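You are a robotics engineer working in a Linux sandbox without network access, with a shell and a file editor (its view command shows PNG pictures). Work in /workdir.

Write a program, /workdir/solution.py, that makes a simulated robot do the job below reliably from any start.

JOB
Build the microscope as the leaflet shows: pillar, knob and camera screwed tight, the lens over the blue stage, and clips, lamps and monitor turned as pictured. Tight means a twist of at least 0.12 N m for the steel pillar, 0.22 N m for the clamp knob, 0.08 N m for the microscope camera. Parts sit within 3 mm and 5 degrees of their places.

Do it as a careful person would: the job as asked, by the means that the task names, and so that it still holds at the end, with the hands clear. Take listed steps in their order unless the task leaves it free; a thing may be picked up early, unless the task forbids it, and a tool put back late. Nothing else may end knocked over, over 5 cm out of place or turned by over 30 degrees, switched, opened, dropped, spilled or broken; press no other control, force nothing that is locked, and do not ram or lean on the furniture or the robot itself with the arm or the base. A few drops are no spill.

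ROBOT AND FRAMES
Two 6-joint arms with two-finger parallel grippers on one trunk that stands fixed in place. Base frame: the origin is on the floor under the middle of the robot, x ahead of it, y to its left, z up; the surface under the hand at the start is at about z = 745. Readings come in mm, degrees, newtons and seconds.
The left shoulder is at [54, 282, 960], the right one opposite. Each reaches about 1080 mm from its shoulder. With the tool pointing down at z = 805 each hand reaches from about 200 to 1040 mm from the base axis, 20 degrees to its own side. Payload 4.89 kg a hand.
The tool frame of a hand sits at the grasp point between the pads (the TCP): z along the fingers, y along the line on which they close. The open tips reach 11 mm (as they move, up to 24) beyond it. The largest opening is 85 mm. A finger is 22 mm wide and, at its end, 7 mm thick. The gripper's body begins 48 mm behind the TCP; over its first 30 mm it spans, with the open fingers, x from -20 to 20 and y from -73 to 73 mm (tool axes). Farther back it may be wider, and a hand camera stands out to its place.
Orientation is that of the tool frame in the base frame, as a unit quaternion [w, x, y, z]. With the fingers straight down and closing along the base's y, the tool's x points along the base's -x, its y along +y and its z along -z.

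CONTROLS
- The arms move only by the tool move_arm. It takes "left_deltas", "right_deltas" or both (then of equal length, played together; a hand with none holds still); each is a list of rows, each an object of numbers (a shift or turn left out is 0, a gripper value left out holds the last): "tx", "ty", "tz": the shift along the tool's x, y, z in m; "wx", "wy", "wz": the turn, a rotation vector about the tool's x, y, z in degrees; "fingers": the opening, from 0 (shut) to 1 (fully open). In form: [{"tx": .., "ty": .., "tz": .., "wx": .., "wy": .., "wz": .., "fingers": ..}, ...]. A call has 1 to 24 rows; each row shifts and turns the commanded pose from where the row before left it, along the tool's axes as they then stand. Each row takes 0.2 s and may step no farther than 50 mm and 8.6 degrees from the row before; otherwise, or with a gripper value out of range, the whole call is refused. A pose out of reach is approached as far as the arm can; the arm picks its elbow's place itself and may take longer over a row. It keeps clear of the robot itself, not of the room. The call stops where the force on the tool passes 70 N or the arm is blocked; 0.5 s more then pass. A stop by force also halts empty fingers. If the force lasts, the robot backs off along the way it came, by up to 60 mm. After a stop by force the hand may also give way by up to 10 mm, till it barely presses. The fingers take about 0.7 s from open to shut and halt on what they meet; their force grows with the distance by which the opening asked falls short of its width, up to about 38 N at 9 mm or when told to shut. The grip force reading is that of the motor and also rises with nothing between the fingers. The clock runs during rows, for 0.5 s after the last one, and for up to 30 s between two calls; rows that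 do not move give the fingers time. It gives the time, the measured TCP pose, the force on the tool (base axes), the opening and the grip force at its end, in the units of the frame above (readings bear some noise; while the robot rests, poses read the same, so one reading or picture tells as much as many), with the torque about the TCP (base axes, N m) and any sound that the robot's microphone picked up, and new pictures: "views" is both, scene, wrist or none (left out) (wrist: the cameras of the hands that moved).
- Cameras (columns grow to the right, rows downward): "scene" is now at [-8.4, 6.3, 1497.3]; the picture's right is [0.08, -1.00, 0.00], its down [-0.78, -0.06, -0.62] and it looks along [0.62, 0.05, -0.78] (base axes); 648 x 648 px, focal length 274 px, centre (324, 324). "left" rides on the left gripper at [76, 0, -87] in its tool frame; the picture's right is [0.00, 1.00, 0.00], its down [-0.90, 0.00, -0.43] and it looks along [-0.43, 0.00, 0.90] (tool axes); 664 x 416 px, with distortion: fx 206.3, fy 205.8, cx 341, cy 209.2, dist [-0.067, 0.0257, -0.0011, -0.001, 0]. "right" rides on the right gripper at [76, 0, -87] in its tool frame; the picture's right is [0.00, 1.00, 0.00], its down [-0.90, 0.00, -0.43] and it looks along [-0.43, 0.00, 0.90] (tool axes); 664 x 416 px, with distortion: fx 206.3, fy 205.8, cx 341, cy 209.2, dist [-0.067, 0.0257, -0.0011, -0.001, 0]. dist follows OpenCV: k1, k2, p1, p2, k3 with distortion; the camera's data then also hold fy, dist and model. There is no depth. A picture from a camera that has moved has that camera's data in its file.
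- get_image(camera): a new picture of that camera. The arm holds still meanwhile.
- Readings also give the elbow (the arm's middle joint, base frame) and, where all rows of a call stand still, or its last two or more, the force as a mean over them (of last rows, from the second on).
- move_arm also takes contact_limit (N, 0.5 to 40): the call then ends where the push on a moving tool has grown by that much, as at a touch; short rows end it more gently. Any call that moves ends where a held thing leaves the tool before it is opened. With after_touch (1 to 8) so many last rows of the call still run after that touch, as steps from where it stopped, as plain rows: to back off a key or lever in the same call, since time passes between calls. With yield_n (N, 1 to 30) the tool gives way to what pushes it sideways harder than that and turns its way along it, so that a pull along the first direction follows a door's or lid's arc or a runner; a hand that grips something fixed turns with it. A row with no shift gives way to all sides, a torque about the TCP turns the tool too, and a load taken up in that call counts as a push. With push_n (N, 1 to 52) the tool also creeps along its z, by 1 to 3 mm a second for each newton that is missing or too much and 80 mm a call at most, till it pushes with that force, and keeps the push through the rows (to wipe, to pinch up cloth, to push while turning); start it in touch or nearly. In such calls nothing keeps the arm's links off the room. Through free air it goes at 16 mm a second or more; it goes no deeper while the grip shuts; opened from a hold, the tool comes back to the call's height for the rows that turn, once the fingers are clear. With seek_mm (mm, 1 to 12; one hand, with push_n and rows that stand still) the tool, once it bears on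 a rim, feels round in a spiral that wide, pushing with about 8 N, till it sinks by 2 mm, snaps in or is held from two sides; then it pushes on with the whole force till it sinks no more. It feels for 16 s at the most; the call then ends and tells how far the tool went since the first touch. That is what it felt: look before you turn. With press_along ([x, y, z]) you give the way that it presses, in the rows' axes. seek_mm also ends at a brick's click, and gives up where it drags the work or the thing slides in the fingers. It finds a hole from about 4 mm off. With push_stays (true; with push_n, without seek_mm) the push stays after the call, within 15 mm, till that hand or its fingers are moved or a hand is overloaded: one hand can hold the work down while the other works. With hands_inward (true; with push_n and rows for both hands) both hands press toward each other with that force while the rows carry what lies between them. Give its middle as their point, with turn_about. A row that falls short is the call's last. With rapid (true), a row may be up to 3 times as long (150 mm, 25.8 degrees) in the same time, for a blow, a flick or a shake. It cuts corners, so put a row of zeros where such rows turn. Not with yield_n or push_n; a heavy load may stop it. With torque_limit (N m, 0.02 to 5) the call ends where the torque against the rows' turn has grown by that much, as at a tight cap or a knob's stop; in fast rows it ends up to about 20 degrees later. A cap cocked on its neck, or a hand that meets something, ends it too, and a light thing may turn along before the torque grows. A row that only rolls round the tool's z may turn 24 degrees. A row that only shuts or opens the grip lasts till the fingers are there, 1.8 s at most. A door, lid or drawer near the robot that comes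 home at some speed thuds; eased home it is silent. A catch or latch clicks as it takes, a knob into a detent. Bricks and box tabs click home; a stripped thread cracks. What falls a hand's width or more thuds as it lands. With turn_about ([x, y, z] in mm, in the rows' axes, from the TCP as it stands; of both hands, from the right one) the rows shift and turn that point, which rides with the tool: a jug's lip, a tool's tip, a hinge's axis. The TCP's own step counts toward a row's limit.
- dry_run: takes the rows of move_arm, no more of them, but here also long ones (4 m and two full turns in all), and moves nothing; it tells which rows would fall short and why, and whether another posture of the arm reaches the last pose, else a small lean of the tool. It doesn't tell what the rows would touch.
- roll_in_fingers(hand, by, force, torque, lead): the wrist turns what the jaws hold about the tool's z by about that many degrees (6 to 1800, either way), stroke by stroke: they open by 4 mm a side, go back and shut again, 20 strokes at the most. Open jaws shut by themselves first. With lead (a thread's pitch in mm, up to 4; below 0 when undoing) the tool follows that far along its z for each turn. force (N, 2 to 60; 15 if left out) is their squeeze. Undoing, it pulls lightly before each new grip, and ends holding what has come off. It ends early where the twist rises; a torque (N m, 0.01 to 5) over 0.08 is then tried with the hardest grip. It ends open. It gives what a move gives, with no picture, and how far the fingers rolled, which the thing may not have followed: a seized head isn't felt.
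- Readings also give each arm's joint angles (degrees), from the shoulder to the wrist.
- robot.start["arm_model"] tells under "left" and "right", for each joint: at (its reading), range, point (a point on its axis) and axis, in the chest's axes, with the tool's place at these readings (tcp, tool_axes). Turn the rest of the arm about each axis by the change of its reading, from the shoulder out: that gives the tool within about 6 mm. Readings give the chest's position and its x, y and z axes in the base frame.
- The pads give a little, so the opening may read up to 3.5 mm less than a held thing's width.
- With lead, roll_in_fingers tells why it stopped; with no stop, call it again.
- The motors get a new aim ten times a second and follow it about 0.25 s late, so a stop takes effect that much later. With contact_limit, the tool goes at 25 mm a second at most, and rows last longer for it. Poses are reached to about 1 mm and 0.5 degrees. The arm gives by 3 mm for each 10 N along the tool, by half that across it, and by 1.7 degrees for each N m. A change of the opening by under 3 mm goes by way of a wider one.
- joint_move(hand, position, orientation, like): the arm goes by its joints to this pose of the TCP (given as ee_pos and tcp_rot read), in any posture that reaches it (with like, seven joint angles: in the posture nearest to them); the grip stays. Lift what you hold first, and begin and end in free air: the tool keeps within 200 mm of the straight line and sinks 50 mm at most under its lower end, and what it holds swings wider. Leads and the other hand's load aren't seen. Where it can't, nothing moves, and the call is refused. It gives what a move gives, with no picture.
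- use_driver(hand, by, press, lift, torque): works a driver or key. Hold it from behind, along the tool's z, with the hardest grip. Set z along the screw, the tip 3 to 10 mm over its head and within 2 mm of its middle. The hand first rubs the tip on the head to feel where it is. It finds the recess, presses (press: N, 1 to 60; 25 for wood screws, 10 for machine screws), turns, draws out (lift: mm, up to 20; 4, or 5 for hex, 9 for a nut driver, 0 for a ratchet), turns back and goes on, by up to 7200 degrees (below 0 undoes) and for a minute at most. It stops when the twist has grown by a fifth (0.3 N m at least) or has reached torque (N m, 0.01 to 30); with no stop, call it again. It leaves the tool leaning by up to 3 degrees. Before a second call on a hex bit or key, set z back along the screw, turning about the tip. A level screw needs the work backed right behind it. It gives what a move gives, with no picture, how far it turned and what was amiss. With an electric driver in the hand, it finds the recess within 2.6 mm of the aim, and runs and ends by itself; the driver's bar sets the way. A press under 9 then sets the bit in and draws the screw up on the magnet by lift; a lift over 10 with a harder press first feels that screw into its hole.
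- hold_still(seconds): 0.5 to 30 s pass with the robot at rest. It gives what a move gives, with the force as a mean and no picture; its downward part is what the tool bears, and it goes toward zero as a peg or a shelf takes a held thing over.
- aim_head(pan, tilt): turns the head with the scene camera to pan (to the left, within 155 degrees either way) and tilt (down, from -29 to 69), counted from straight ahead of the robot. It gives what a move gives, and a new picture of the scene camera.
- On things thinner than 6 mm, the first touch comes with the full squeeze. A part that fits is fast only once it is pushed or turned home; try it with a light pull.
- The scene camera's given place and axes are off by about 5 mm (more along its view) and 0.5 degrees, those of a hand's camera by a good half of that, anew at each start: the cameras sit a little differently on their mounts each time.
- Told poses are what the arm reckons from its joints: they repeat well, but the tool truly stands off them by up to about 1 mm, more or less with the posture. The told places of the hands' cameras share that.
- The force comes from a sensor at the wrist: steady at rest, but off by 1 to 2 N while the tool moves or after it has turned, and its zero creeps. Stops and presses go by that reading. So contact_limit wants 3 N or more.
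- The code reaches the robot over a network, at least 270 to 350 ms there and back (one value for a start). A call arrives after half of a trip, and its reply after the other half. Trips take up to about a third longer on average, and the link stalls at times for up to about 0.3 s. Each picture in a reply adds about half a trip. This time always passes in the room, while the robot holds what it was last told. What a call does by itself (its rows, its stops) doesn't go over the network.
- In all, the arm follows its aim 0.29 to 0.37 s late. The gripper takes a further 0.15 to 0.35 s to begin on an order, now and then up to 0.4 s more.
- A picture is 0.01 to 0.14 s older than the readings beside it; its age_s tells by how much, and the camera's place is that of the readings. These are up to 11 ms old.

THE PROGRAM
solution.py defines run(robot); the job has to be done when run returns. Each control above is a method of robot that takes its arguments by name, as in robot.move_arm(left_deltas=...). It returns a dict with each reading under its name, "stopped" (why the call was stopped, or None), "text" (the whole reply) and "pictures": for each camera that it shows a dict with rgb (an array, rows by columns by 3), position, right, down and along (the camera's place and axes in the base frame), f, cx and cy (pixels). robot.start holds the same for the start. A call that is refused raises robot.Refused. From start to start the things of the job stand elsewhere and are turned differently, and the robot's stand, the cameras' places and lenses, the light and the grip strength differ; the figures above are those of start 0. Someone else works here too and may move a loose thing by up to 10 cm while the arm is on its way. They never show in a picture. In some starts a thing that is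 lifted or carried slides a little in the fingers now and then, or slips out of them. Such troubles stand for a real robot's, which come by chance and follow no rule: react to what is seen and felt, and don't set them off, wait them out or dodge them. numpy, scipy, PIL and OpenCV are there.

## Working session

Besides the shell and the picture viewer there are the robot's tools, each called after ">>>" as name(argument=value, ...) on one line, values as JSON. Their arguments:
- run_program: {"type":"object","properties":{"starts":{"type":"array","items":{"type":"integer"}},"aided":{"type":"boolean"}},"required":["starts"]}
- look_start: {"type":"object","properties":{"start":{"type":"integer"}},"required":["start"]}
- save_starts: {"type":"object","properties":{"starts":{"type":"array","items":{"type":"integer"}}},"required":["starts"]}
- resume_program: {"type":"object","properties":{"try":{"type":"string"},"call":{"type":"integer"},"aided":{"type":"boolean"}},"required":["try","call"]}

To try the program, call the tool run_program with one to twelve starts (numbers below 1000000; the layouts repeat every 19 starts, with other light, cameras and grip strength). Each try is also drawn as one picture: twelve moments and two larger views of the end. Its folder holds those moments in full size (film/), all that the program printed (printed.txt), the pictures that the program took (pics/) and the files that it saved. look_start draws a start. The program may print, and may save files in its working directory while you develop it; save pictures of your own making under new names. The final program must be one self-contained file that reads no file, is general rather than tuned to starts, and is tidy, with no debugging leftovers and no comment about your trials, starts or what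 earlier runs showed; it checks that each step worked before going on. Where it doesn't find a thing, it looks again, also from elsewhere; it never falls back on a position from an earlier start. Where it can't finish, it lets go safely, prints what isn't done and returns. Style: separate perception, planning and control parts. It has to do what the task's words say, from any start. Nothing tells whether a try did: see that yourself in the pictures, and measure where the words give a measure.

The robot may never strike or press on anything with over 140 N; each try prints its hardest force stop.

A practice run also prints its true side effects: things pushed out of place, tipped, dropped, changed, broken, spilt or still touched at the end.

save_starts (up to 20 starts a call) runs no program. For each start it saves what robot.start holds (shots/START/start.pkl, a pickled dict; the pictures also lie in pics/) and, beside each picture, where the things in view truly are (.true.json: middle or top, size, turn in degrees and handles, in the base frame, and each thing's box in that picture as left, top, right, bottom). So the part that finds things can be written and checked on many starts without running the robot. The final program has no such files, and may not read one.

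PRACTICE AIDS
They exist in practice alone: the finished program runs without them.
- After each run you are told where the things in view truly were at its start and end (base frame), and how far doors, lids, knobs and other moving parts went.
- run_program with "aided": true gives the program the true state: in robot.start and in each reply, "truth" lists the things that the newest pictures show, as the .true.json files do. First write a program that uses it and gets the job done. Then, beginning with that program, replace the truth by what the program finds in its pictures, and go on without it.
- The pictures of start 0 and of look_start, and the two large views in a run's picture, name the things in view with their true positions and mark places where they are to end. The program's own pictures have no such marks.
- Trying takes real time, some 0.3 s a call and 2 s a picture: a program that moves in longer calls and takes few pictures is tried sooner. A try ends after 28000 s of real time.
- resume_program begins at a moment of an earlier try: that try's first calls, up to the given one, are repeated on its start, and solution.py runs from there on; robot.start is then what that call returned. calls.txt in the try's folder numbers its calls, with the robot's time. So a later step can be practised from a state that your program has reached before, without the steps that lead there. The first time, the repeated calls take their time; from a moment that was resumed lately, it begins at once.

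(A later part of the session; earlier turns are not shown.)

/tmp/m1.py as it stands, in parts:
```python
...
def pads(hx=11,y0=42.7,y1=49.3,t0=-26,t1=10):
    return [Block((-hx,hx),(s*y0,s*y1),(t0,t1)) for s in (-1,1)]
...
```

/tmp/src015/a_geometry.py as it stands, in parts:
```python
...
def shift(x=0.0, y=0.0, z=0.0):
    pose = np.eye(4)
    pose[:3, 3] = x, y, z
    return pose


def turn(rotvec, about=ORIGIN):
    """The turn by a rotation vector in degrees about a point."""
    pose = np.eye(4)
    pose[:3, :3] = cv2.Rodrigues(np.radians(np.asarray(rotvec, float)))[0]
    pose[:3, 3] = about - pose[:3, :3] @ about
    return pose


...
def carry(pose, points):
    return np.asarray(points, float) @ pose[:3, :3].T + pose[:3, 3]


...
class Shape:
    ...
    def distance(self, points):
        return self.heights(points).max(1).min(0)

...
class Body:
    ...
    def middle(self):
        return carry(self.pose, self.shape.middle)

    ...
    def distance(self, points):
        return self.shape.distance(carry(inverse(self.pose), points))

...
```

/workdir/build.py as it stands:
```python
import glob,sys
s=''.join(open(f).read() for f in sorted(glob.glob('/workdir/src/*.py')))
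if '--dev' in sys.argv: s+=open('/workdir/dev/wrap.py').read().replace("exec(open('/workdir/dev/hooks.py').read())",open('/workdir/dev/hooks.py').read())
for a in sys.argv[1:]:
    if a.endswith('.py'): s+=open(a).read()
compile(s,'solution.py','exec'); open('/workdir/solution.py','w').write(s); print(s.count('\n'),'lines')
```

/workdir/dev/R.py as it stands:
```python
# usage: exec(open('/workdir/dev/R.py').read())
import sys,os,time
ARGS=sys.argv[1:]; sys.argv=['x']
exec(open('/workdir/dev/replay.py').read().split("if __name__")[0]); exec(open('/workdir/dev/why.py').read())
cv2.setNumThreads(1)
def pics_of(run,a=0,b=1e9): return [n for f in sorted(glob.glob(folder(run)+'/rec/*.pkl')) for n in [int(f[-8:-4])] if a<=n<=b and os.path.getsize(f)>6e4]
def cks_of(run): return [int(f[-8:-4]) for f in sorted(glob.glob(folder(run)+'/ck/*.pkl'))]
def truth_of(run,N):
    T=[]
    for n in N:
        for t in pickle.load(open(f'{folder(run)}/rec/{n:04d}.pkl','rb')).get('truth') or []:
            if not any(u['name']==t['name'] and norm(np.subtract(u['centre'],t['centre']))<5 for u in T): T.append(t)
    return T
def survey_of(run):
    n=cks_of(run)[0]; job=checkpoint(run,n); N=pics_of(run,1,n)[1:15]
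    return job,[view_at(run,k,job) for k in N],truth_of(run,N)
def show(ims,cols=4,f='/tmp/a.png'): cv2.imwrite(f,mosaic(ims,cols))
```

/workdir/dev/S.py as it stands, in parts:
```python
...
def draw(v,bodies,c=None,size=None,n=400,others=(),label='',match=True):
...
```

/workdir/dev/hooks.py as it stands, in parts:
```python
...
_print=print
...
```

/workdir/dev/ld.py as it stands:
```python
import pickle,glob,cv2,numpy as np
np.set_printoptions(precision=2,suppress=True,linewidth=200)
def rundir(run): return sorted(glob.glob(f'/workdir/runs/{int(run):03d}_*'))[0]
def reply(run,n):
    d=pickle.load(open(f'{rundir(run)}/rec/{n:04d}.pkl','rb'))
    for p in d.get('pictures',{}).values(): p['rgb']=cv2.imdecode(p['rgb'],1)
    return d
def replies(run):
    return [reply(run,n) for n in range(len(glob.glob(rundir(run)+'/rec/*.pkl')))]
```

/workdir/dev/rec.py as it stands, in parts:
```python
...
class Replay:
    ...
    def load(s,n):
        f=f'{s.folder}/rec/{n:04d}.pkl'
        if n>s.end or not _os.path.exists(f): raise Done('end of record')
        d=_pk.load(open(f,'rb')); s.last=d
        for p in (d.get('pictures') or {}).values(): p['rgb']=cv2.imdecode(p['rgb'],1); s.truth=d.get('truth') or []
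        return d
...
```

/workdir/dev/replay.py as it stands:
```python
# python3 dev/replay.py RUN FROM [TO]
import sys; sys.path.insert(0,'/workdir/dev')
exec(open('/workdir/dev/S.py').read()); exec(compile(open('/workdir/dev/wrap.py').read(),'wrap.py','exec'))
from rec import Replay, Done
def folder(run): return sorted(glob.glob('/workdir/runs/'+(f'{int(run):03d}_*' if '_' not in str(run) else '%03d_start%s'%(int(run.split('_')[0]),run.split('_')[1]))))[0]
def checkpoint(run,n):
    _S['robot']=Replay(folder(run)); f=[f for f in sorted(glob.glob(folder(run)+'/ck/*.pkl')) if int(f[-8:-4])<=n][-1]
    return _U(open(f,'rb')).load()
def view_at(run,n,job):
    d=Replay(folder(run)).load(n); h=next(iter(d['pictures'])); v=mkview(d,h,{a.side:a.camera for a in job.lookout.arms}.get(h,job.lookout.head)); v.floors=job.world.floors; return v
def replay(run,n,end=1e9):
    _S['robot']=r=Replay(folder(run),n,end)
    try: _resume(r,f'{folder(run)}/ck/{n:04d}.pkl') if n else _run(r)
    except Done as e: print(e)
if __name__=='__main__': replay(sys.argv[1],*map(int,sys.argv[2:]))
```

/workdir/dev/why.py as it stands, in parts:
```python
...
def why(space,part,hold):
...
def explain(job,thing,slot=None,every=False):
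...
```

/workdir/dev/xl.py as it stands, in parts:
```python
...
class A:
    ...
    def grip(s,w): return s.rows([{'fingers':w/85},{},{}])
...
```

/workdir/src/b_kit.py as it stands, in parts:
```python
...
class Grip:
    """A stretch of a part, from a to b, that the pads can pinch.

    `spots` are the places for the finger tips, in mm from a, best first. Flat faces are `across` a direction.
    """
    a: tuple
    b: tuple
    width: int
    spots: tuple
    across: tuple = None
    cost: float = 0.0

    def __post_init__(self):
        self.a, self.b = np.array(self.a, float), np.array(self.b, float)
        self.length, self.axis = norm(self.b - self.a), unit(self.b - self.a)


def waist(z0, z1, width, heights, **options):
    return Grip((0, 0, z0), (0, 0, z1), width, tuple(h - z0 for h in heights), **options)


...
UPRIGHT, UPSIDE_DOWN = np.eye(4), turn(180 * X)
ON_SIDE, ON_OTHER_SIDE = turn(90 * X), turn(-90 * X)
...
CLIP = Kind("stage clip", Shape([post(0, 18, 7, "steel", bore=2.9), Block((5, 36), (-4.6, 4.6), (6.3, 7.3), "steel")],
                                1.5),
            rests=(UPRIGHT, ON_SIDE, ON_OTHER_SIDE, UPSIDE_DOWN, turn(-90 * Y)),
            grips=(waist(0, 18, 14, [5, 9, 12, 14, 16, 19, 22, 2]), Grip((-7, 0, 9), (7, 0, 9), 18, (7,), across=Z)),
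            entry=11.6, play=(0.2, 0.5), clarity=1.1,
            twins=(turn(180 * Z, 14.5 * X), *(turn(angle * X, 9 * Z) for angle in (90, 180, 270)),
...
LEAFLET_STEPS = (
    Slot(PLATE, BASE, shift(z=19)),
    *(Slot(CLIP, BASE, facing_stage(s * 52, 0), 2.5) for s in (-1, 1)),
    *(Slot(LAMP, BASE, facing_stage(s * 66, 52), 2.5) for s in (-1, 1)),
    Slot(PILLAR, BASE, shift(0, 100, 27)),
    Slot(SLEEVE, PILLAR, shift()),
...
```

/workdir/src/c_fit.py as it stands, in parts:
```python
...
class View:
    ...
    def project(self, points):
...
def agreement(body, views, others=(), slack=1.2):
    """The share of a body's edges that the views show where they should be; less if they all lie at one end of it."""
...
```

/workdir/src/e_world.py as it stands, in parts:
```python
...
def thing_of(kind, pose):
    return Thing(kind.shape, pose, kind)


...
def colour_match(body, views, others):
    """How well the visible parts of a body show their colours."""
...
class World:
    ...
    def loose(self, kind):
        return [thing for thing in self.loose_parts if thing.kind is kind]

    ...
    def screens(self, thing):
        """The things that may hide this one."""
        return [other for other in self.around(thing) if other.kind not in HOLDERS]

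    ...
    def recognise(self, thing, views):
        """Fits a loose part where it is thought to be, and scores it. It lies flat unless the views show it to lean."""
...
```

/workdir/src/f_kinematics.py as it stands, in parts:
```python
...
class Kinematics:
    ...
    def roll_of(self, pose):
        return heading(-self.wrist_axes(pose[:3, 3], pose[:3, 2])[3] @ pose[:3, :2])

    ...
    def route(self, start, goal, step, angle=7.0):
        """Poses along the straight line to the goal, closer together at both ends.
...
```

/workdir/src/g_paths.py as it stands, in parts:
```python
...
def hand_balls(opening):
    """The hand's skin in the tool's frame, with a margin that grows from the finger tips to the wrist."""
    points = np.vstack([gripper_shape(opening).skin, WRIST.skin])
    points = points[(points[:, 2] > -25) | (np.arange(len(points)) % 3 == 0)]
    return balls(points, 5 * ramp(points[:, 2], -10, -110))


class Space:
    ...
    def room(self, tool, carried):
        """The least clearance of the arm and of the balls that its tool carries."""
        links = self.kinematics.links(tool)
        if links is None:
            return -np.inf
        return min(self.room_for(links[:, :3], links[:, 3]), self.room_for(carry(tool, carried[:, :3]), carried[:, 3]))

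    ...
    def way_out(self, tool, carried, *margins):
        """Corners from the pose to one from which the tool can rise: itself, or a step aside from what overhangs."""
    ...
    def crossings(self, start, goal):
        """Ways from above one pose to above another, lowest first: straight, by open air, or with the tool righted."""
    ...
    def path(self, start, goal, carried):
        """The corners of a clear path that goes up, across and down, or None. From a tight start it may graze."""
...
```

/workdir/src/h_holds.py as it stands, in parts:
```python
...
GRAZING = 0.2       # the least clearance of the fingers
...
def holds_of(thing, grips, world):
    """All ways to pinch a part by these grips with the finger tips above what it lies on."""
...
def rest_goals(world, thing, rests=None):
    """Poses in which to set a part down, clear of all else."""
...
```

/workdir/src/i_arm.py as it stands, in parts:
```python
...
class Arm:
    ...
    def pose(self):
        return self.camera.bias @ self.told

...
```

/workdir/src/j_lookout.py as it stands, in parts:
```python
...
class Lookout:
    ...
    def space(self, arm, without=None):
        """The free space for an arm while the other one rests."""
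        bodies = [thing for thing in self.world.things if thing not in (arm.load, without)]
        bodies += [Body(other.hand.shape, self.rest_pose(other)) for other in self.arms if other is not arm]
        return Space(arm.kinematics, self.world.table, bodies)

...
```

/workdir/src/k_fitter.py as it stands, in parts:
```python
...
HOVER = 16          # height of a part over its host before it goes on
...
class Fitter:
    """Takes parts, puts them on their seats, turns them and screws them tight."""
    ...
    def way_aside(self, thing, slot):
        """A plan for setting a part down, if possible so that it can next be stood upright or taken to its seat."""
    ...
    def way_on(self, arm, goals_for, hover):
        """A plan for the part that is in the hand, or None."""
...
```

```bash
cd /workdir && cat src/c_*.py; cat dev/why.py
```

```text
# ======================================================================================
# Perception: pictures and fitting shapes to their edges
# ======================================================================================

def told_pose(picture):
    return frame(picture["right"], picture["along"], picture["position"])


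class Camera:
    """What is learnt about a camera."""

    def __init__(self):
        self.offset = np.eye(4)     # how it sits on its mount
        self.bias = np.eye(4)       # the shift that brings its arm's readings into the frame common to both arms
        self.table_colour = None


class View:
    """One picture with its camera's place, and the hand and the floors that are known to show in it."""

    def __init__(self, picture, camera, hand=None, floors=()):
        self.camera, self.told_hand, self.floors = camera, hand, floors
        self.load = None
        self.rgb = picture["rgb"]
        self.told = told_pose(picture)
        self.focal = np.array([picture["f"], picture.get("fy", picture["f"])])
        self.centre = np.array([picture["cx"], picture["cy"]]) - 0.5
        self.distortion = np.array(picture.get("dist", np.zeros(5)), float)

    @property
    def pose(self):
        return self.camera.bias @ self.told @ self.camera.offset

    @property
    def hand(self):
        return self.told_hand and Body(self.told_hand.shape, self.camera.bias @ self.told_hand.pose)

    @property
    def foreground(self):
        return [body for body in (self.hand, self.load) if body]

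    @property
    def eye(self):
        return self.pose[:3, 3]

    def project(self, points):
        local = carry(inverse(self.pose), points)
        depth = np.maximum(local[..., 2], 1e-3)
        x, y = np.clip(local[..., 0] / depth, -3, 3), np.clip(local[..., 1] / depth, -3, 3)
        k1, k2, p1, p2, k3 = self.distortion
        r2 = x * x + y * y
        radial = 1 + r2 * (k1 + r2 * (k2 + r2 * k3))
        bent = np.stack([x * radial + 2 * p1 * x * y + p2 * (r2 + 2 * x * x),
                         y * radial + p1 * (r2 + 2 * y * y) + 2 * p2 * x * y], -1)
        return bent * self.focal + self.centre

    def frames(self, pixels, border=4):
        return ((pixels > border) & (pixels < np.array(self.rgb.shape[1::-1]) - 1 - border)).all(-1)

    def sees(self, points, others=()):
        """Whether the points are in the picture with neither the hand nor another body before them."""
        seen = self.frames(self.project(points))
        for other, margin in [(body, 1.2) for body in self.foreground] + [(body, -0.3) for body in others]:
            seen[seen] = ~other.hides(points[seen], self.eye, margin)
        return seen


def sample(image, pixels, mode=cv2.INTER_LINEAR):
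    return cv2.remap(image, pixels.astype(np.float32), None, mode, borderMode=cv2.BORDER_REPLICATE)


@lru_cache(maxsize=16)
def slopes_of(view):
    """The picture's gradients to the right and downward, in 64ths of a grey level per pixel."""
    smooth = cv2.GaussianBlur((view.rgb.astype(np.float32) / 255) ** 0.8, (0, 0), 0.6)
    return [cv2.Scharr(smooth, -1, dx, 1 - dx, scale=255 * 2).astype(np.int16) for dx in (1, 0)]


class Outline:
    """The edges of a body that a view should show, and where it shows them."""

    def __init__(self, body, view, others=(), masked=True):
        self.body, self.view = body, view
        eye = carry(inverse(body.pose), view.eye)
        points, tangents = body.shape.outline(eye)
        shown = ~body.shape.hides(points, eye)
        self.whole = int(shown.sum())
        if masked:
            shown[shown] = view.sees(carry(body.pose, points[shown]), others)
        self.local, self.tangents = points[shown], tangents[shown]
        self.count = len(self.local)
        if self.count:
            self.place()
            self.trust = self.clearness()

    def place(self):
        self.points = carry(self.body.pose, self.local)
        nudged = self.view.project(self.points + np.vstack([ORIGIN, 0.05 * np.eye(3)])[:, None])
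        self.pixels = nudged[0]
        per_mm = (nudged[1:] - self.pixels) / 0.05
        along = np.einsum("ink,ni->nk", per_mm, self.tangents @ self.body.pose[:3, :3].T)
        self.along = unit(along)
        self.across = self.along[:, ::-1] * [1, -1]
        self.pull = np.einsum("ink,nk->ni", per_mm, self.across)
        self.stretch = np.minimum(np.linalg.norm(along, axis=1) / (np.linalg.norm(self.pull, axis=1) + 1e-9), 1)

    def clearness(self):
        """Lower for an edge that runs so near beside another one that the two blur together."""
        first, second = cKDTree(self.pixels).query_pairs(4.0, output_type="ndarray").T
        apart = np.abs(((self.pixels[second] - self.pixels[first]) * self.across[first]).sum(1))
        beside = (np.abs((self.across[first] * self.across[second]).sum(1)) > 0.94) & (apart > 0.7) & (apart < 3.2)
        trust = np.ones(self.count)
        trust[first[beside]] = trust[second[beside]] = 0.2
        return trust

    def match(self, search):
        """Finds for each sample the likeliest edge within so many pixels across it."""
        self.place()
        steps = np.arange(-np.ceil(search) - 0.5, np.ceil(search) + 0.6, 0.5)
        grid = self.pixels[:, None] + steps[:, None] * self.across[:, None]
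        gx, gy = (sample(slope, grid, cv2.INTER_CUBIC) / np.float32(64) for slope in slopes_of(self.view))
        nx, ny = self.across.T.astype(np.float32)[:, :, None, None]
        strength = np.sqrt(((gx * nx + gy * ny) ** 2).sum(2))
        askew = ((gx * ny - gy * nx) ** 2).sum(2)
        quality = (strength ** 2 / (strength ** 2 + 4 * askew + 9))[:, 1:-1]
        before, here, after = strength[:, :-2], strength[:, 1:-1], strength[:, 2:]
        quality = quality * ((here >= before) & (here > after))
        best = (quality * here ** 0.3 * np.exp(-(steps[1:-1] / search) ** 2)).argmax(1)
        pick = np.arange(self.count), best
        bend = np.minimum(before[pick] - 2 * here[pick] + after[pick], -1e-6)
        self.miss = steps[best + 1] + 0.25 * np.clip((before[pick] - after[pick]) / bend, -1, 1)
        self.quality = quality[pick]
        self.weight = self.quality * self.trust * self.stretch / (1 + (self.miss / (0.3 * search)) ** 2)

    def rows(self, axes):
        """Pixels that each sample moves across its edge per mm and degree of the body's motion in these axes."""
        spin = np.radians(np.cross(self.points - axes[:3, 3], self.pull))
        return np.hstack([self.pull @ axes[:3, :3], spin @ axes[:3, :3]])


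def outlines_of(body, views, others=()):
    return [outline for outline in (Outline(body, view, others) for view in views) if outline.count > 5]


def agreement(body, views, others=(), slack=1.2):
    """The share of a body's edges that the views show where they should be; less if they all lie at one end of it."""
    outlines = outlines_of(body, views, others)
    doubt = 0.04 * max((outline.whole for outline in outlines), default=1)
    found, total = np.zeros(2), np.zeros(2)
    for outline in outlines:
        outline.match(2.0)
        counts, halves = outline.stretch * np.sqrt(outline.trust), body.shape.half_of(outline.local)
        found += np.bincount(halves, counts * outline.quality * np.exp(-(outline.miss / slack) ** 2), 2)
        total += np.bincount(halves, counts, 2)
    share = found.sum() / (total.sum() + 2 * doubt)
    return min(share, 1.5 * ((found + 3 * doubt * share) / (total + 3 * doubt)).min())


def twist(step):
    return shift(*step[:3]) @ turn(step[3:])


def motion_to_fit(bodies, views, play, others, axes, searches):
    """The motion that lays the edges of the bodies, moved as one, on those of the views.

    `play` is how far they may plausibly shift along and turn about each axis, or else rows of such motions.
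    """
    play = np.diag(play) if np.ndim(play) == 1 else play
    stiffness = np.linalg.inv(play.T @ play + 1e-6 * np.eye(6))
    moved, total = [Body(body.shape, body.pose) for body in bodies], np.zeros(6)
    for count, search in enumerate(np.repeat(searches, 2)):
        if count % 4 == 0:
            outlines = [outline for body in moved
                        for outline in outlines_of(body, views, [*others, *(b for b in moved if b is not body)])]
        left, right = stiffness.copy(), -stiffness @ total
        for outline in outlines:
            outline.match(search)
            rows = outline.rows(axes)
            weighted = rows.T * outline.weight / (0.5 * search) ** 2
            left += weighted @ rows
            right += weighted @ outline.miss
        total += np.linalg.solve(left, right)
        motion = axes @ twist(total) @ inverse(axes)
        for body, start in zip(moved, bodies):
            body.pose = motion @ start.pose
    return motion


def fit(body, views, play, others=(), axes=None, searches=(5, 3, 2, 1.5)):
    """A copy of the body, fitted to the views; unless other axes are given, they stand upright at its middle."""
    axes = shift(*body.middle) if axes is None else axes
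    return Body(body.shape, motion_to_fit([body], views, play, others, axes, searches) @ body.pose)


def calibrate(views, base):
    """Finds how a hand's camera sits from views of the base and of the open pads; gives the base's pose."""
    camera, base = views[0].camera, Body(base.shape, base.pose)
    first, axes = base.pose, shift(*base.middle)
    total = np.r_[np.zeros(6), camera.offset[:3, 3], rotvec_of(camera.offset)]
    for search in (10, 8, 6, 5, 4, 3, 3, 2, 2, 1.5, 1.5):
        fine = search <= 3
        stiffness = np.diag(1 / np.array([20, 20, 1 if fine else 0.05, 0.02, 0.02, 10, 4, 4, 6, 0.2, 0.2, 0.2]) ** 2)
        left, right = stiffness.copy(), -stiffness @ total
        pads = [Outline(Body(OPEN_PADS, view.hand.pose), view, masked=False) for view in views if fine]
        for outline in outlines_of(base, views) + pads:
            outline.match(search)
            rows = np.hstack([outline.rows(axes) * (outline.body is base), -outline.rows(outline.view.pose)])
            weighted = rows.T * outline.weight / (0.5 * search) ** 2 * (1 if outline.body is base else 0.2)
            left += weighted @ rows
            right += weighted @ outline.miss
        total += np.linalg.solve(left, right)
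        base.pose, camera.offset = axes @ twist(total[:6]) @ inverse(axes) @ first, twist(total[6:])
    return base.pose
from collections import Counter
def why(space,part,hold):
    tool, shut = part.pose @ hold.tool, hand_balls(hold.width)
    if not np.isfinite(tilt_cost(tool)): return 'tilt'
    if part.distance(carry(tool, shut[:, :3])).min() < -1.2: return 'self'
    L=space.kinematics.links(tool)
    if abs(space.kinematics.roll_of(tool)) > 160: return 'roll'
    if L is None: return 'ik'
    for nm,(P,R) in dict(links=(L[:,:3],L[:,3]),hand=(carry(tool,shut[:,:3]),shut[:,3])).items():
        if space.room_for(P,R)<GRAZING:
            if Space(space.kinematics,space.table,[]).room_for(P,R)<GRAZING: return nm+(' table' if (P[:,2]-R).min()<746 else ' wall')
            return nm+' '+min(((b.distance(P)-R).min(),getattr(getattr(b,'kind',None),'name','hand')) for b,_,_ in space.boxes)[1]
    return 'ok' if station(space,part,hold) else 'open'
def explain(job,thing,slot=None,every=False):
    W=job.world; k=thing.kind
    holds=holds_of(thing,k.grips,W) if every else fitting_holds(thing,W); sp=job.fitter.spaces(thing)
    print(k.name,thing.middle,'z',thing.pose[:3,2],'x',thing.pose[:3,0],len(holds),'holds; base',W.base.pose[:3,3],round(heading(W.base.pose[:3,0])),'table',W.table.pose[:3,3])
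    for arm in sp:
        R=[why(sp[arm][0],thing,h) for h in holds]
        print(' ',arm.side,dict(Counter(R)))
        good=[h for h,r in zip(holds,R) if r=='ok']
        print('   good',[(round(h.lean),h.width,round(h.cost,1)) for h in sorted(good,key=lambda h:h.cost)][:8])
        if slot:
            g=seat_goals(W,thing,slot); print('   seat',dict(Counter(why(sp[arm][0],thing.at(p),h) for h in good for c,p in g(arm,h))))
    if slot:
        for i,p in zip(range(4),transfers(thing,holds,sp,g)): print('   ',_plan(p),round(heading((inverse(W.seat(slot))@p.leave.pose)[:3,0])))
```

```bash
cd /workdir && export OMP_NUM_THREADS=1 && cat > /tmp/t.py <<'E'
exec(open('/workdir/dev/R.py').read())
run='19_65'
job=checkpoint(run,239)
N=pics_of(run,233,260); _print(N)
clip=job.world.loose(CLIP)[0]
ims=[]
for n in N:
    v=view_at(run,n,job)
    c=v.project(clip.middle[None])[0].astype(int)
    rgb=pickle.load(open(f'{folder(run)}/rec/{n:04d}.pkl','rb'))['pictures']
    im=draw(v,[])
    s=im.shape[1]/664
    x,y=int(c[0]*s),int(c[1]*s); r=int(70*s)
    im=cv2.copyMakeBorder(im,r,r,r,r,0)[y:y+2*r,x:x+2*r]
    ims.append(cv2.resize(im,(380,380),interpolation=cv2.INTER_CUBIC))
show(ims[:8],4)
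_print([t for t in truth_of(run,N) if 'clip' in t['name']])
E
python3 /tmp/t.py
```

```text
[233, 235, 238, 241, 244, 247, 250, 257]Traceback (most recent call last):
  File "/tmp/t.py", line 11, in <module>
    im=draw(v,[])
  File "<string>", line 19, in draw
IndexError: list index out of range
```

```bash
cd /workdir && cat dev/replay.py | head -60
```

```text
# python3 dev/replay.py RUN FROM [TO]
import sys; sys.path.insert(0,'/workdir/dev')
exec(open('/workdir/dev/S.py').read()); exec(compile(open('/workdir/dev/wrap.py').read(),'wrap.py','exec'))
from rec import Replay, Done
def folder(run): return sorted(glob.glob('/workdir/runs/'+(f'{int(run):03d}_*' if '_' not in str(run) else '%03d_start%s'%(int(run.split('_')[0]),run.split('_')[1]))))[0]
def checkpoint(run,n):
    _S['robot']=Replay(folder(run)); f=[f for f in sorted(glob.glob(folder(run)+'/ck/*.pkl')) if int(f[-8:-4])<=n][-1]
    return _U(open(f,'rb')).load()
def view_at(run,n,job):
    d=Replay(folder(run)).load(n); h=next(iter(d['pictures'])); v=mkview(d,h,{a.side:a.camera for a in job.lookout.arms}.get(h,job.lookout.head)); v.floors=job.world.floors; return v
def replay(run,n,end=1e9):
    _S['robot']=r=Replay(folder(run),n,end)
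    try: _resume(r,f'{folder(run)}/ck/{n:04d}.pkl') if n else _run(r)
    except Done as e: print(e)
if __name__=='__main__': replay(sys.argv[1],*map(int,sys.argv[2:]))
```

```bash
cd /workdir && grep -n "def draw" -A14 dev/S.py; grep -n "def mosaic" -A8 dev/S.py; export OMP_NUM_THREADS=1 && cat > /tmp/t.py <<'E'
exec(open('/workdir/dev/R.py').read())
run='19_65'
job=checkpoint(run,245)
N=pics_of(run,233,260); _print(N)
clip=job.world.loose(CLIP)[0]
ims=[]
for n in N:
    v=view_at(run,n,job)
    c=v.project(clip.middle[None])[0].astype(int)
    im=v.rgb[:,:,::-1].copy()
    x,y=c; r=50
    im=cv2.copyMakeBorder(im,r,r,r,r,0)[y:y+2*r,x:x+2*r]
    ims.append(cv2.resize(im,(380,380),interpolation=cv2.INTER_CUBIC))
show(ims[:8],4)
_print([t for t in truth_of(run,N) if 'clip' in t['name']])
_print(clip.pose)
explain(job,clip,LEAFLET_STEPS[2],True)
E
python3 /tmp/t.py
```

```text
18:def draw(v,bodies,c=None,size=None,n=400,others=(),label='',match=True):
19-    c=bodies[0].middle if c is None else np.array(c,float); size=size or bodies[0].shape.reach*2.4
20-    a=unit(c-v.eye); d=norm(c-v.eye); r=np.cross(a,Z)
21-    if norm(r)<0.3: r=-v.pose[:3,0]-a*(-v.pose[:3,0]@a)
22-    r=unit(r); dn=np.cross(a,r); u=(np.arange(n)-(n-1)/2)*size/n
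23-    im=gam(sample(v.rgb,v.project(c+u[None,:,None]*r+u[:,None,None]*dn),cv2.INTER_CUBIC)[:,:,::-1]).copy()
24-    for b in bodies:
25-        o=Outline(b,v,[x for x in others if x is not b])
26-        if not o.count: continue
27-        o.match(2); q=o.points-v.eye; z=q@a
28-        for x,y,m,ql in zip(q@r/z*d*n/size+(n-1)/2,q@dn/z*d*n/size+(n-1)/2,o.miss,o.quality):
29-            if abs(x)<5000 and abs(y)<5000: cv2.circle(im,(int(x*16),int(y*16)),14,(0,255,0) if (abs(m)<0.7 and ql>0.3) or not match else (0,0,255),-1,cv2.LINE_AA,4)
30-    cv2.putText(im,label,(3,13),0,0.45,(0,255,255),1)
31-    return im
[233, 235, 238, 241, 244, 247, 250, 257]
[{'name': 'stage clip', 'centre': [542.0, 89.0, 765.0], 'size': [43.0, 14.0, 18.0], 'yaw': 179.0, 'tilt': 90, 'foot_top_z': [742.0, 787.0]}, {'name': 'stage clip', 'centre': [565.0, 21.0, 773.0], 'size': [43.0, 14.0, 18.0], 'yaw': -96.0, 'tilt': 0, 'foot_top_z': [764.0, 782.0]}]
[[ -0.4  -0.9  -0.  547.5]
 [ -0.    0.   -1.   97. ]
 [  0.9  -0.4  -0.  752. ]
 [  0.    0.    0.    1. ]]
stage clip [542.   88.  765.4] z [-0. -1. -0.] x [-0.4 -0.   0.9] 90 holds; base [561.2 -17.  745.1] -96 table [762.3 -55.8 745. ]
  left {'hand table': 10, 'hand base': 14, 'hand stage clip': 6, 'hand stage plate': 2, 'open': 37, 'hand peg board': 7, 'self': 14}
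   good []
   seat {}
  right {'links zoom lens': 10, 'hand base': 12, 'hand stage clip': 4, 'hand stage plate': 1, 'open': 37, 'hand peg board': 6, 'ik': 2, 'self': 14, 'hand table': 4}
   good []
   seat {}
```

View /tmp/a.png

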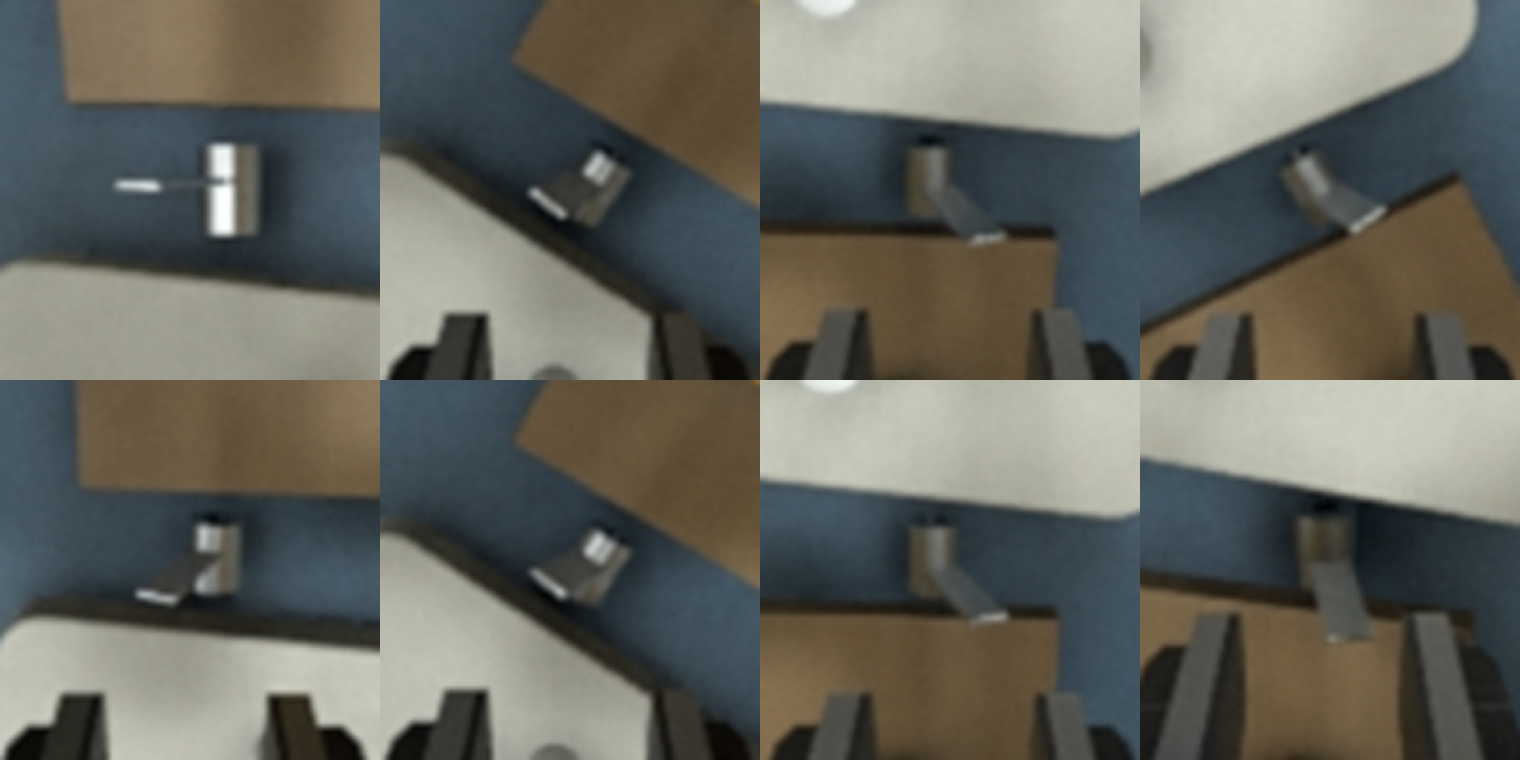

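```bash
cd /workdir && export OMP_NUM_THREADS=1 && cat > /tmp/t.py <<'E'
exec(open('/workdir/dev/R.py').read())
run='19_65'
job=checkpoint(run,245); W=job.world
N=pics_of(run,233,260)
clip=W.loose(CLIP)[0]
V=[view_at(run,n,job) for n in N]
oth=W.screens(clip)
for v in V: _print('%.2f %.2f'%(agreement(clip,[v],oth),colour_match(clip,[v],oth)))
show([draw(v,[clip],n=380) for v in V],4)
arm=job.lookout.arms[0]; sp=job.lookout.space(arm,clip)
for h in holds_of(clip,CLIP.grips,W):
    if why(sp,clip,h)!='open': continue
    tool=clip.pose@h.tool; out=[]
    for spare in (12,7):
        hand=hand_balls(h.width+spare)
        out.append([(round(sp.room(tool@shift(z=-b),hand),1),round(clip.distance(carry(tool@shift(z=-b),hand[:,:3])).min(),1)) for b in (0,12,25)])
    _print(tool[:3,1],tool[:3,2],'%.1f'%h.cost,np.array(out).reshape(2,-1).tolist())
E
python3 /tmp/t.py 2>&1 | awk 'NR<=8 || NR%3==0'
```

```text
0.50 0.68
0.45 0.94
0.39 0.80
0.45 0.86
0.50 0.92
0.47 0.95
0.42 0.81
0.41 0.76
[-1.  0. -0.] [ 0.   0.5 -0.9] 1.2 [[1.4, 0.0, 4.3, -0.10000000149011612, 4.6, -0.30000001192092896], [1.2, -0.10000000149011612, 4.7, -0.30000001192092896, 4.4, -0.20000000298023224]]
[-1.  0. -0.] [ 0.   0.3 -1. ] 0.8 [[1.2, -0.20000000298023224, 1.1, -0.10000000149011612, 7.2, -0.4000000059604645], [0.9, -0.20000000298023224, 1.4, -0.20000000298023224, 7.0, -0.4000000059604645]]
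[-1.  0. -0.] [ 0.  0. -1.] 0.6 [[1.5, -0.5, 5.6, -0.5, 8.1, -0.5], [1.2, -0.5, 5.6, -0.5, 7.9, -0.5]]
[-1.  0. -0.] [-0.  -0.2 -1. ] 0.7 [[1.4, -0.10000000149011612, 5.0, -0.20000000298023224, 12.0, -0.5], [1.2, -0.0, 5.1, -0.30000001192092896, 12.0, -0.4000000059604645]]
[-1.  0. -0.] [-0.  -0.5 -0.9] 1.3 [[1.4, -0.4000000059604645, 4.7, -0.5, 12.0, 0.10000000149011612], [1.2, -0.5, 4.9, -0.30000001192092896, 12.0, 0.20000000298023224]]
[-1.  0. -0.] [-0.  -0.7 -0.7] 2.0 [[1.3, 0.10000000149011612, 4.2, 0.6000000238418579, 9.2, 0.0], [1.1, 0.30000001192092896, 4.4, 0.20000000298023224, 9.0, -0.20000000298023224]]
[-1.  0. -0.] [-0.  -0.9 -0.5] 2.0 [[1.2, -0.5, 2.1, 0.8999999761581421, 3.9, 4.900000095367432], [1.1, -0.30000001192092896, 2.0, -0.30000001192092896, 3.8, 4.699999809265137]]
[ 1. -0. -0.] [-0.  -0.7 -0.7] 1.9 [[1.3, 0.4000000059604645, 3.2, 0.5, 9.2, 3.0], [1.1, 0.6000000238418579, 3.1, 0.10000000149011612, 9.0, 2.799999952316284]]
[ 1. -0. -0.] [-0.  -0.5 -0.9] 1.3 [[1.4, -0.4000000059604645, 4.7, -0.5, 12.0, 0.10000000149011612], [1.2, -0.5, 4.9, -0.30000001192092896, 12.0, 0.20000000298023224]]
[ 1. -0. -0.] [-0.  -0.2 -1. ] 0.8 [[1.2, 0.4000000059604645, 4.2, -0.20000000298023224, 11.7, 0.10000000149011612], [1.2, -0.30000001192092896, 4.4, -0.20000000298023224, 11.9, 0.10000000149011612]]
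[ 1. -0. -0.] [ 0.  0. -1.] 0.7 [[1.5, 0.8999999761581421, 2.9, 0.8999999761581421, 8.1, 0.8999999761581421], [1.2, 0.6000000238418579, 3.1, 0.8999999761581421, 7.9, 0.8999999761581421]]
[ 1. -0. -0.] [ 0.   0.3 -1. ] 1.0 [[-0.2, 0.0, -0.8, -0.20000000298023224, 7.2, 0.4000000059604645], [0.1, -0.10000000149011612, -0.6, -0.4000000059604645, 7.0, 0.30000001192092896]]
[ 1. -0. -0.] [ 0.   0.7 -0.7] 2.6 [[1.1, -0.30000001192092896, 1.1, 1.0, 2.6, 0.4000000059604645], [0.5, -0.10000000149011612, 0.9, 0.6000000238418579, 3.0, 0.20000000298023224]]
```

View /tmp/a.png

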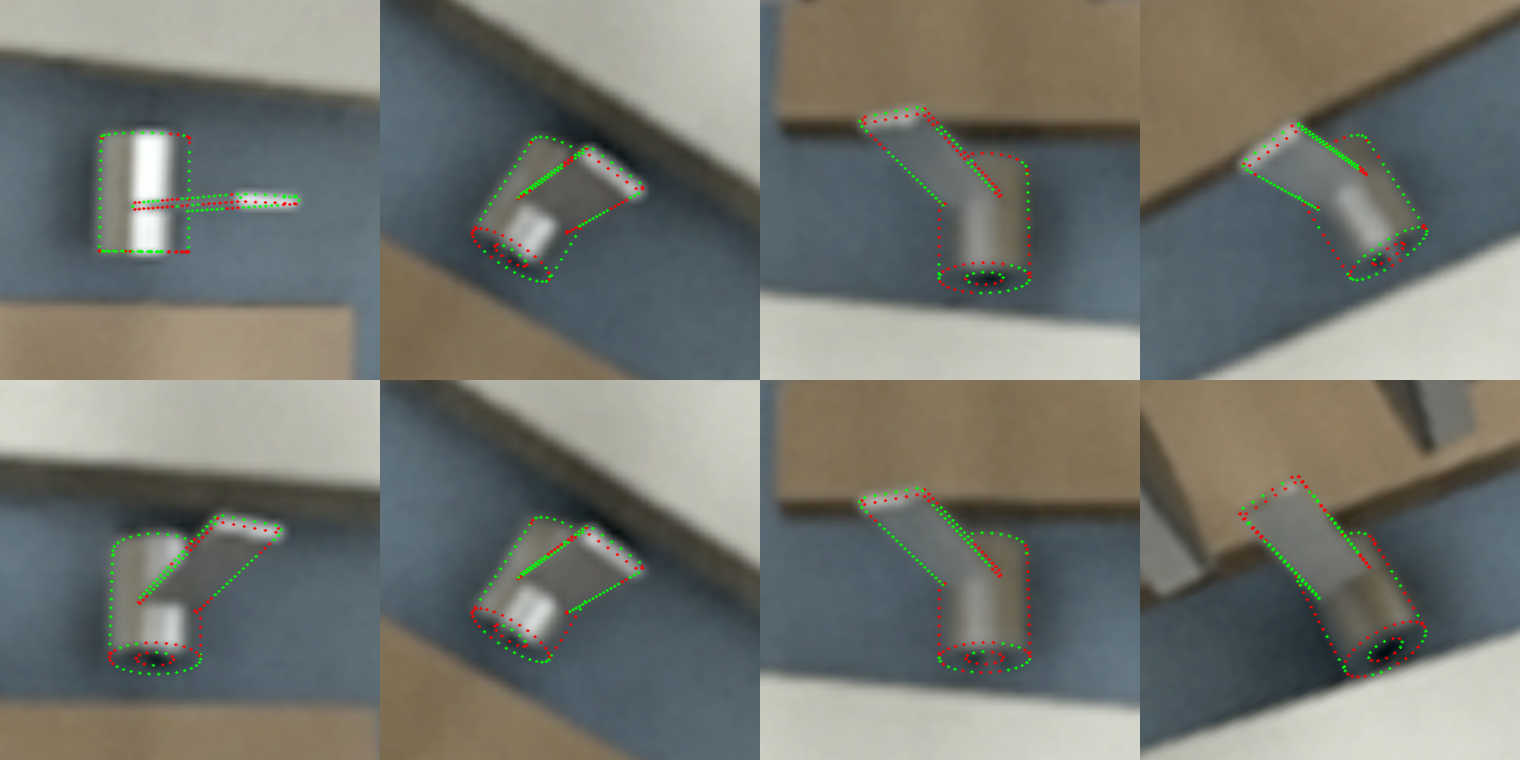

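```bash
cd /workdir && export OMP_NUM_THREADS=1 && cat > /tmp/e.py <<'E'
import sys; sys.path.insert(0,'/workdir/dev'); from ed import *
sub('b','''    `spots` are the places for the finger tips, in mm from a, best first. Flat faces are `across` a direction.
''','''    `spots` are the places for the finger tips, in mm from a, best first. Flat faces are `across` a direction.
    `rolls` are the turns about the stretch by which the part may give way to the closing pads.
''')
sub('b','''    cost: float = 0.0

    def __post_init__''','''    cost: float = 0.0
    rolls: tuple = (0,)

    def __post_init__''')
sub('b','''            rests=(UPRIGHT, ON_SIDE, ON_OTHER_SIDE, UPSIDE_DOWN, turn(-90 * Y)),
            grips=(waist(0, 18, 14, [5, 9, 12, 14, 16, 19, 22, 2]), Grip((-7, 0, 9), (7, 0, 9), 18, (7,), across=Z)),
''','''            rests=(UPRIGHT, UPSIDE_DOWN, *(ON_SIDE @ turn(angle * Z) for angle in (0, 22.5, 67.5, 112.5, 157.5, 180))),
            grips=(waist(0, 18, 14, [5, 9, 12, 14, 16, 19, 22, 2], rolls=(0, -20, 20)),
                   Grip((-7, 0, 9), (7, 0, 9), 18, (7,), across=Z)),
''')
sub('h','''    tool, shut = part.pose @ hold.tool, hand_balls(hold.width)
    if (abs(space.kinematics.roll_of(tool)) > 160 or space.room(tool, shut) < GRAZING
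            or part.distance(carry(tool, shut[:, :3])).min() < -1.2):
        return None
    options = []
    for spare, cost in ((12, 0.0), (7, 0.5)):
''','''    tool, shut = part.pose @ hold.tool, hand_balls(hold.width)
    pinches = (part.pose @ turn(roll * hold.grip.axis, hold.grip.a) @ hold.tool for roll in hold.grip.rolls)
    if (abs(space.kinematics.roll_of(tool)) > 160 or space.room(tool, shut) < GRAZING
            or all(part.distance(carry(pinch, shut[:, :3])).min() < -1.2 for pinch in pinches)):
        return None
    options = []
    for spare, cost in [(12, 0.0), (7, 0.5)] + [(32, 1.5)] * any(hold.grip.rolls):
''')
E
python3 /tmp/e.py; python3 build.py --dev; cat > /tmp/t.py <<'E'
exec(open('/workdir/dev/R.py').read())
run='19_65'
job=checkpoint(run,245); W=job.world
clip=W.loose(CLIP)[0]
for N in ([235,238],[241,244],[247,250],[323,326],[395,398],[415,418]):
    N=pics_of(run,N[0]-2,N[1])[-2:]
    t=thing_of(CLIP,clip.pose@turn(20*Z)); W.things.remove(clip); W.recognise(t,[view_at(run,n,job) for n in N]); W.things.append(clip)
    _print(N,'%.2f'%t.score,t.pose[:3,0],t.pose[:3,2],t.pose[:3,3])
clip.pose=t.pose
Fitter.in_reach=lambda *a:True
p=job.fitter.way_aside(clip,LEAFLET_STEPS[2])
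_print(p.leave.pose,(p.take.pose@p.hold.tool))
job=checkpoint('19_73',216); W=job.world; arm=job.lookout.active; L=job.lookout
_print(arm.aimed, arm.load.pose, arm.kinematics.roll_of(arm.aimed))
sp=L.space(arm); _print('room',sp.room(arm.aimed,arm.carried))
_print([sp.way_out(arm.aimed,arm.carried,m) is not None for m in (10,3,0,-4)])
p=job.fitter.way_on(arm,rest_goals(W,arm.load),HOVER); g=shift(z=HOVER)@p.leave.pose@arm.hold.tool; _print(g,arm.kinematics.roll_of(g))
out=sp.way_out(arm.aimed,arm.carried,10,3,0,-4); back=sp.way_out(g,arm.carried,10,3,0.5)
for c in sp.crossings(out[-1],back[-1]):
    _print(len(c),[round(float(sp.room(q,arm.carried)),0) for a,b in zip(c,c[1:]) for q in arm.kinematics.route(a,b,60,30)])
E
python3 /tmp/t.py
```

```text
2642 lines
[235, 238] 0.34 [-0.4  0.   0.9] [-0. -1. -0.] [547.2  97.5 752.1]
[241, 244] 0.43 [-0.4  0.   0.9] [-0. -1.  0.] [547.7  97.  752. ]
[247, 250] 0.38 [-0.4  0.   0.9] [-0.1 -1.  -0. ] [547.3  97.  752.1]
[323, 326] 0.35 [-0.4  0.   0.9] [-0.1 -1.   0. ] [547.7  96.8 752. ]
[395, 398] 0.32 [-0.4  0.   0.9] [-0. -1.  0.] [547.8  97.  752.1]
[415, 418] 0.35 [-0.4  0.   0.9] [-0. -1. -0.] [547.4  97.1 751.9]
   0 plan none 1.1s
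   0 plan none 0.0s
   0 plan left lean45 w14 costs 2.8 1.5 1.5 open 46 46 2.8s
   0 plan left lean90 w14 costs 0.6 1.6 1.5 open 46 46 14.2s
[[  0.    0.   -1.  579.2]
 [  0.4   0.9   0.  363.6]
 [  0.9  -0.4   0.  752. ]
 [  0.    0.    0.    1. ]] [[ -0.   -1.    0.  547.3]
 [ -1.    0.    0.   88.1]
 [ -0.   -0.   -1.  770.7]
 [  0.    0.    0.    1. ]]
[[  0.6   0.4  -0.6 609.9]
 [  0.3  -0.9  -0.3  75.4]
 [ -0.7  -0.   -0.7 855. ]
 [  0.    0.    0.    1. ]] [[  0.7   0.8  -0.  598.1]
 [ -0.8   0.7  -0.   70.1]
 [  0.    0.    1.  827.3]
 [  0.    0.    0.    1. ]] -153.04960771056136
room 12.0
[True, True, True, True]Traceback (most recent call last):
  File "/tmp/t.py", line 17, in <module>
    p=job.fitter.way_on(arm,rest_goals(W,arm.load),HOVER); g=shift(z=HOVER)@p.leave.pose@arm.hold.tool; _print(g,arm.kinematics.roll_of(g))
                                                                            ^^^^^^^
AttributeError: 'NoneType' object has no attribute 'leave'
```

```bash
cd /workdir && cat src/f_*.py
```

```text
# ======================================================================================
# Planning: the arm's kinematics
# ======================================================================================

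class Kinematics:
    """Closed-form postures of a six-joint arm with an offset wrist, elbow up.

    The last joint is counted as a roll: anticlockwise as seen from behind the tool.
    """

    def __init__(self, model, chest):
        points = np.array(model["point"])[[0, 1, 3, 4, 5, 6]] + chest
        axes = np.array(model["axis"])[[0, 1, 3, 4, 5, 6]]
        tcp, side = np.array(model["tcp"]) + chest, axes[1]
        self.limits = np.array(model["range"])[[0, 1, 3, 4, 5, 6]] + np.outer([3, 3, 3, 3, 3, -2], [1, -1])
        self.limits[1, 0], self.limits[2, 1] = -56, 154     # folded further, the arm meets the trunk or itself
        self.foot = points[0]
        self.upper = norm(np.cross(points[2] - points[1], side))
        self.fore = norm(np.cross(points[3] - points[2], side))
        self.aside = (points[4] - self.foot) @ side
        self.wrist = abs((tcp - points[3]) @ axes[4])
        self.hand = abs((tcp - points[4]) @ axes[5])

    def wrist_axes(self, position, z):
        """The wrist's centre, the forward and sideways axes of the arm's plane, and the fifth joint's axis."""
        centre = position - self.hand * z
        out = centre - self.foot
        bearing = np.arctan2(out[1], out[0]) - np.arcsin(np.clip(self.aside / norm(out[:2]), -1, 1))
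        forward = np.array([np.cos(bearing), np.sin(bearing), 0])
        side = np.array([-forward[1], forward[0], 0])
        return centre, forward, side, unit(np.cross(z, side))

    def rolled(self, position, z, roll):
        return frame(-self.wrist_axes(position, z)[3], z, position) @ turn(-roll * Z)

    def roll_of(self, pose):
        return heading(-self.wrist_axes(pose[:3, 3], pose[:3, 2])[3] @ pose[:3, :2])

    def links(self, pose):
        """Balls (centre, radius) that cover forearm and wrist; None if the pose is out of reach."""
        z = pose[:3, 2]
        centre, forward, side, fifth = self.wrist_axes(pose[:3, 3], z)
        knuckle = centre - self.wrist * fifth
        ahead, above = (knuckle - self.foot) @ forward, knuckle[2] - self.foot[2]
        cosine = (ahead ** 2 + above ** 2 - self.upper ** 2 - self.fore ** 2) / (2 * self.upper * self.fore)
        if not abs(cosine) < 0.97 or abs(z @ side) > 0.93:
            return None
        bend = np.arccos(cosine)
        lean = np.arctan2(ahead, above) - np.arctan2(self.fore * np.sin(bend), self.upper + self.fore * cosine)
        pitch = lean + bend + np.arctan2(fifth[2], fifth @ forward)
        joints = np.r_[heading(forward), np.degrees([lean, bend, pitch, np.arccos(z @ side)]), self.roll_of(pose)]
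        if (joints < self.limits[:, 0]).any() or (joints > self.limits[:, 1]).any():
            return None
        elbow = self.foot + self.upper * (np.sin(lean) * forward + np.cos(lean) * Z)
        heel = knuckle - self.aside * side
        links = [(elbow, heel, 52, 12), (heel - 15 * side * np.sign(self.aside), knuckle, 53, 6),
                 (knuckle - 25 * fifth, centre, 52, 6), (centre - 20 * z, centre + 75 * z, 47, 5)]
        return np.vstack([np.linspace([*a, radius], [*b, radius], count) for a, b, radius, count in links])

    def route(self, start, goal, step, angle=7.0):
        """Poses along the straight line to the goal, closer together at both ends.

        The tool turns the way that keeps the last joint in range.
        """
        first, last = self.roll_of(start), self.roll_of(goal)
        tilt = rotvec_of(swing(start[:3, 2], goal[:3, 2]))
        pan = angle_between(*(self.wrist_axes(pose[:3, 3], pose[:3, 2])[3] for pose in (start, goal)))
        count = int(max(gap(start, goal)[0] / step, (abs(last - first) + norm(tilt) + pan) / angle)) + 1
        shares = np.r_[0.15, 0.45, np.arange(1, count), count - 0.45, count - 0.15, count] / count
        return [self.rolled(start[:3, 3] + t * (goal[:3, 3] - start[:3, 3]), turn(t * tilt)[:3, :3] @ start[:3, 2],
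                            first + t * (last - first)) for t in shares]
```

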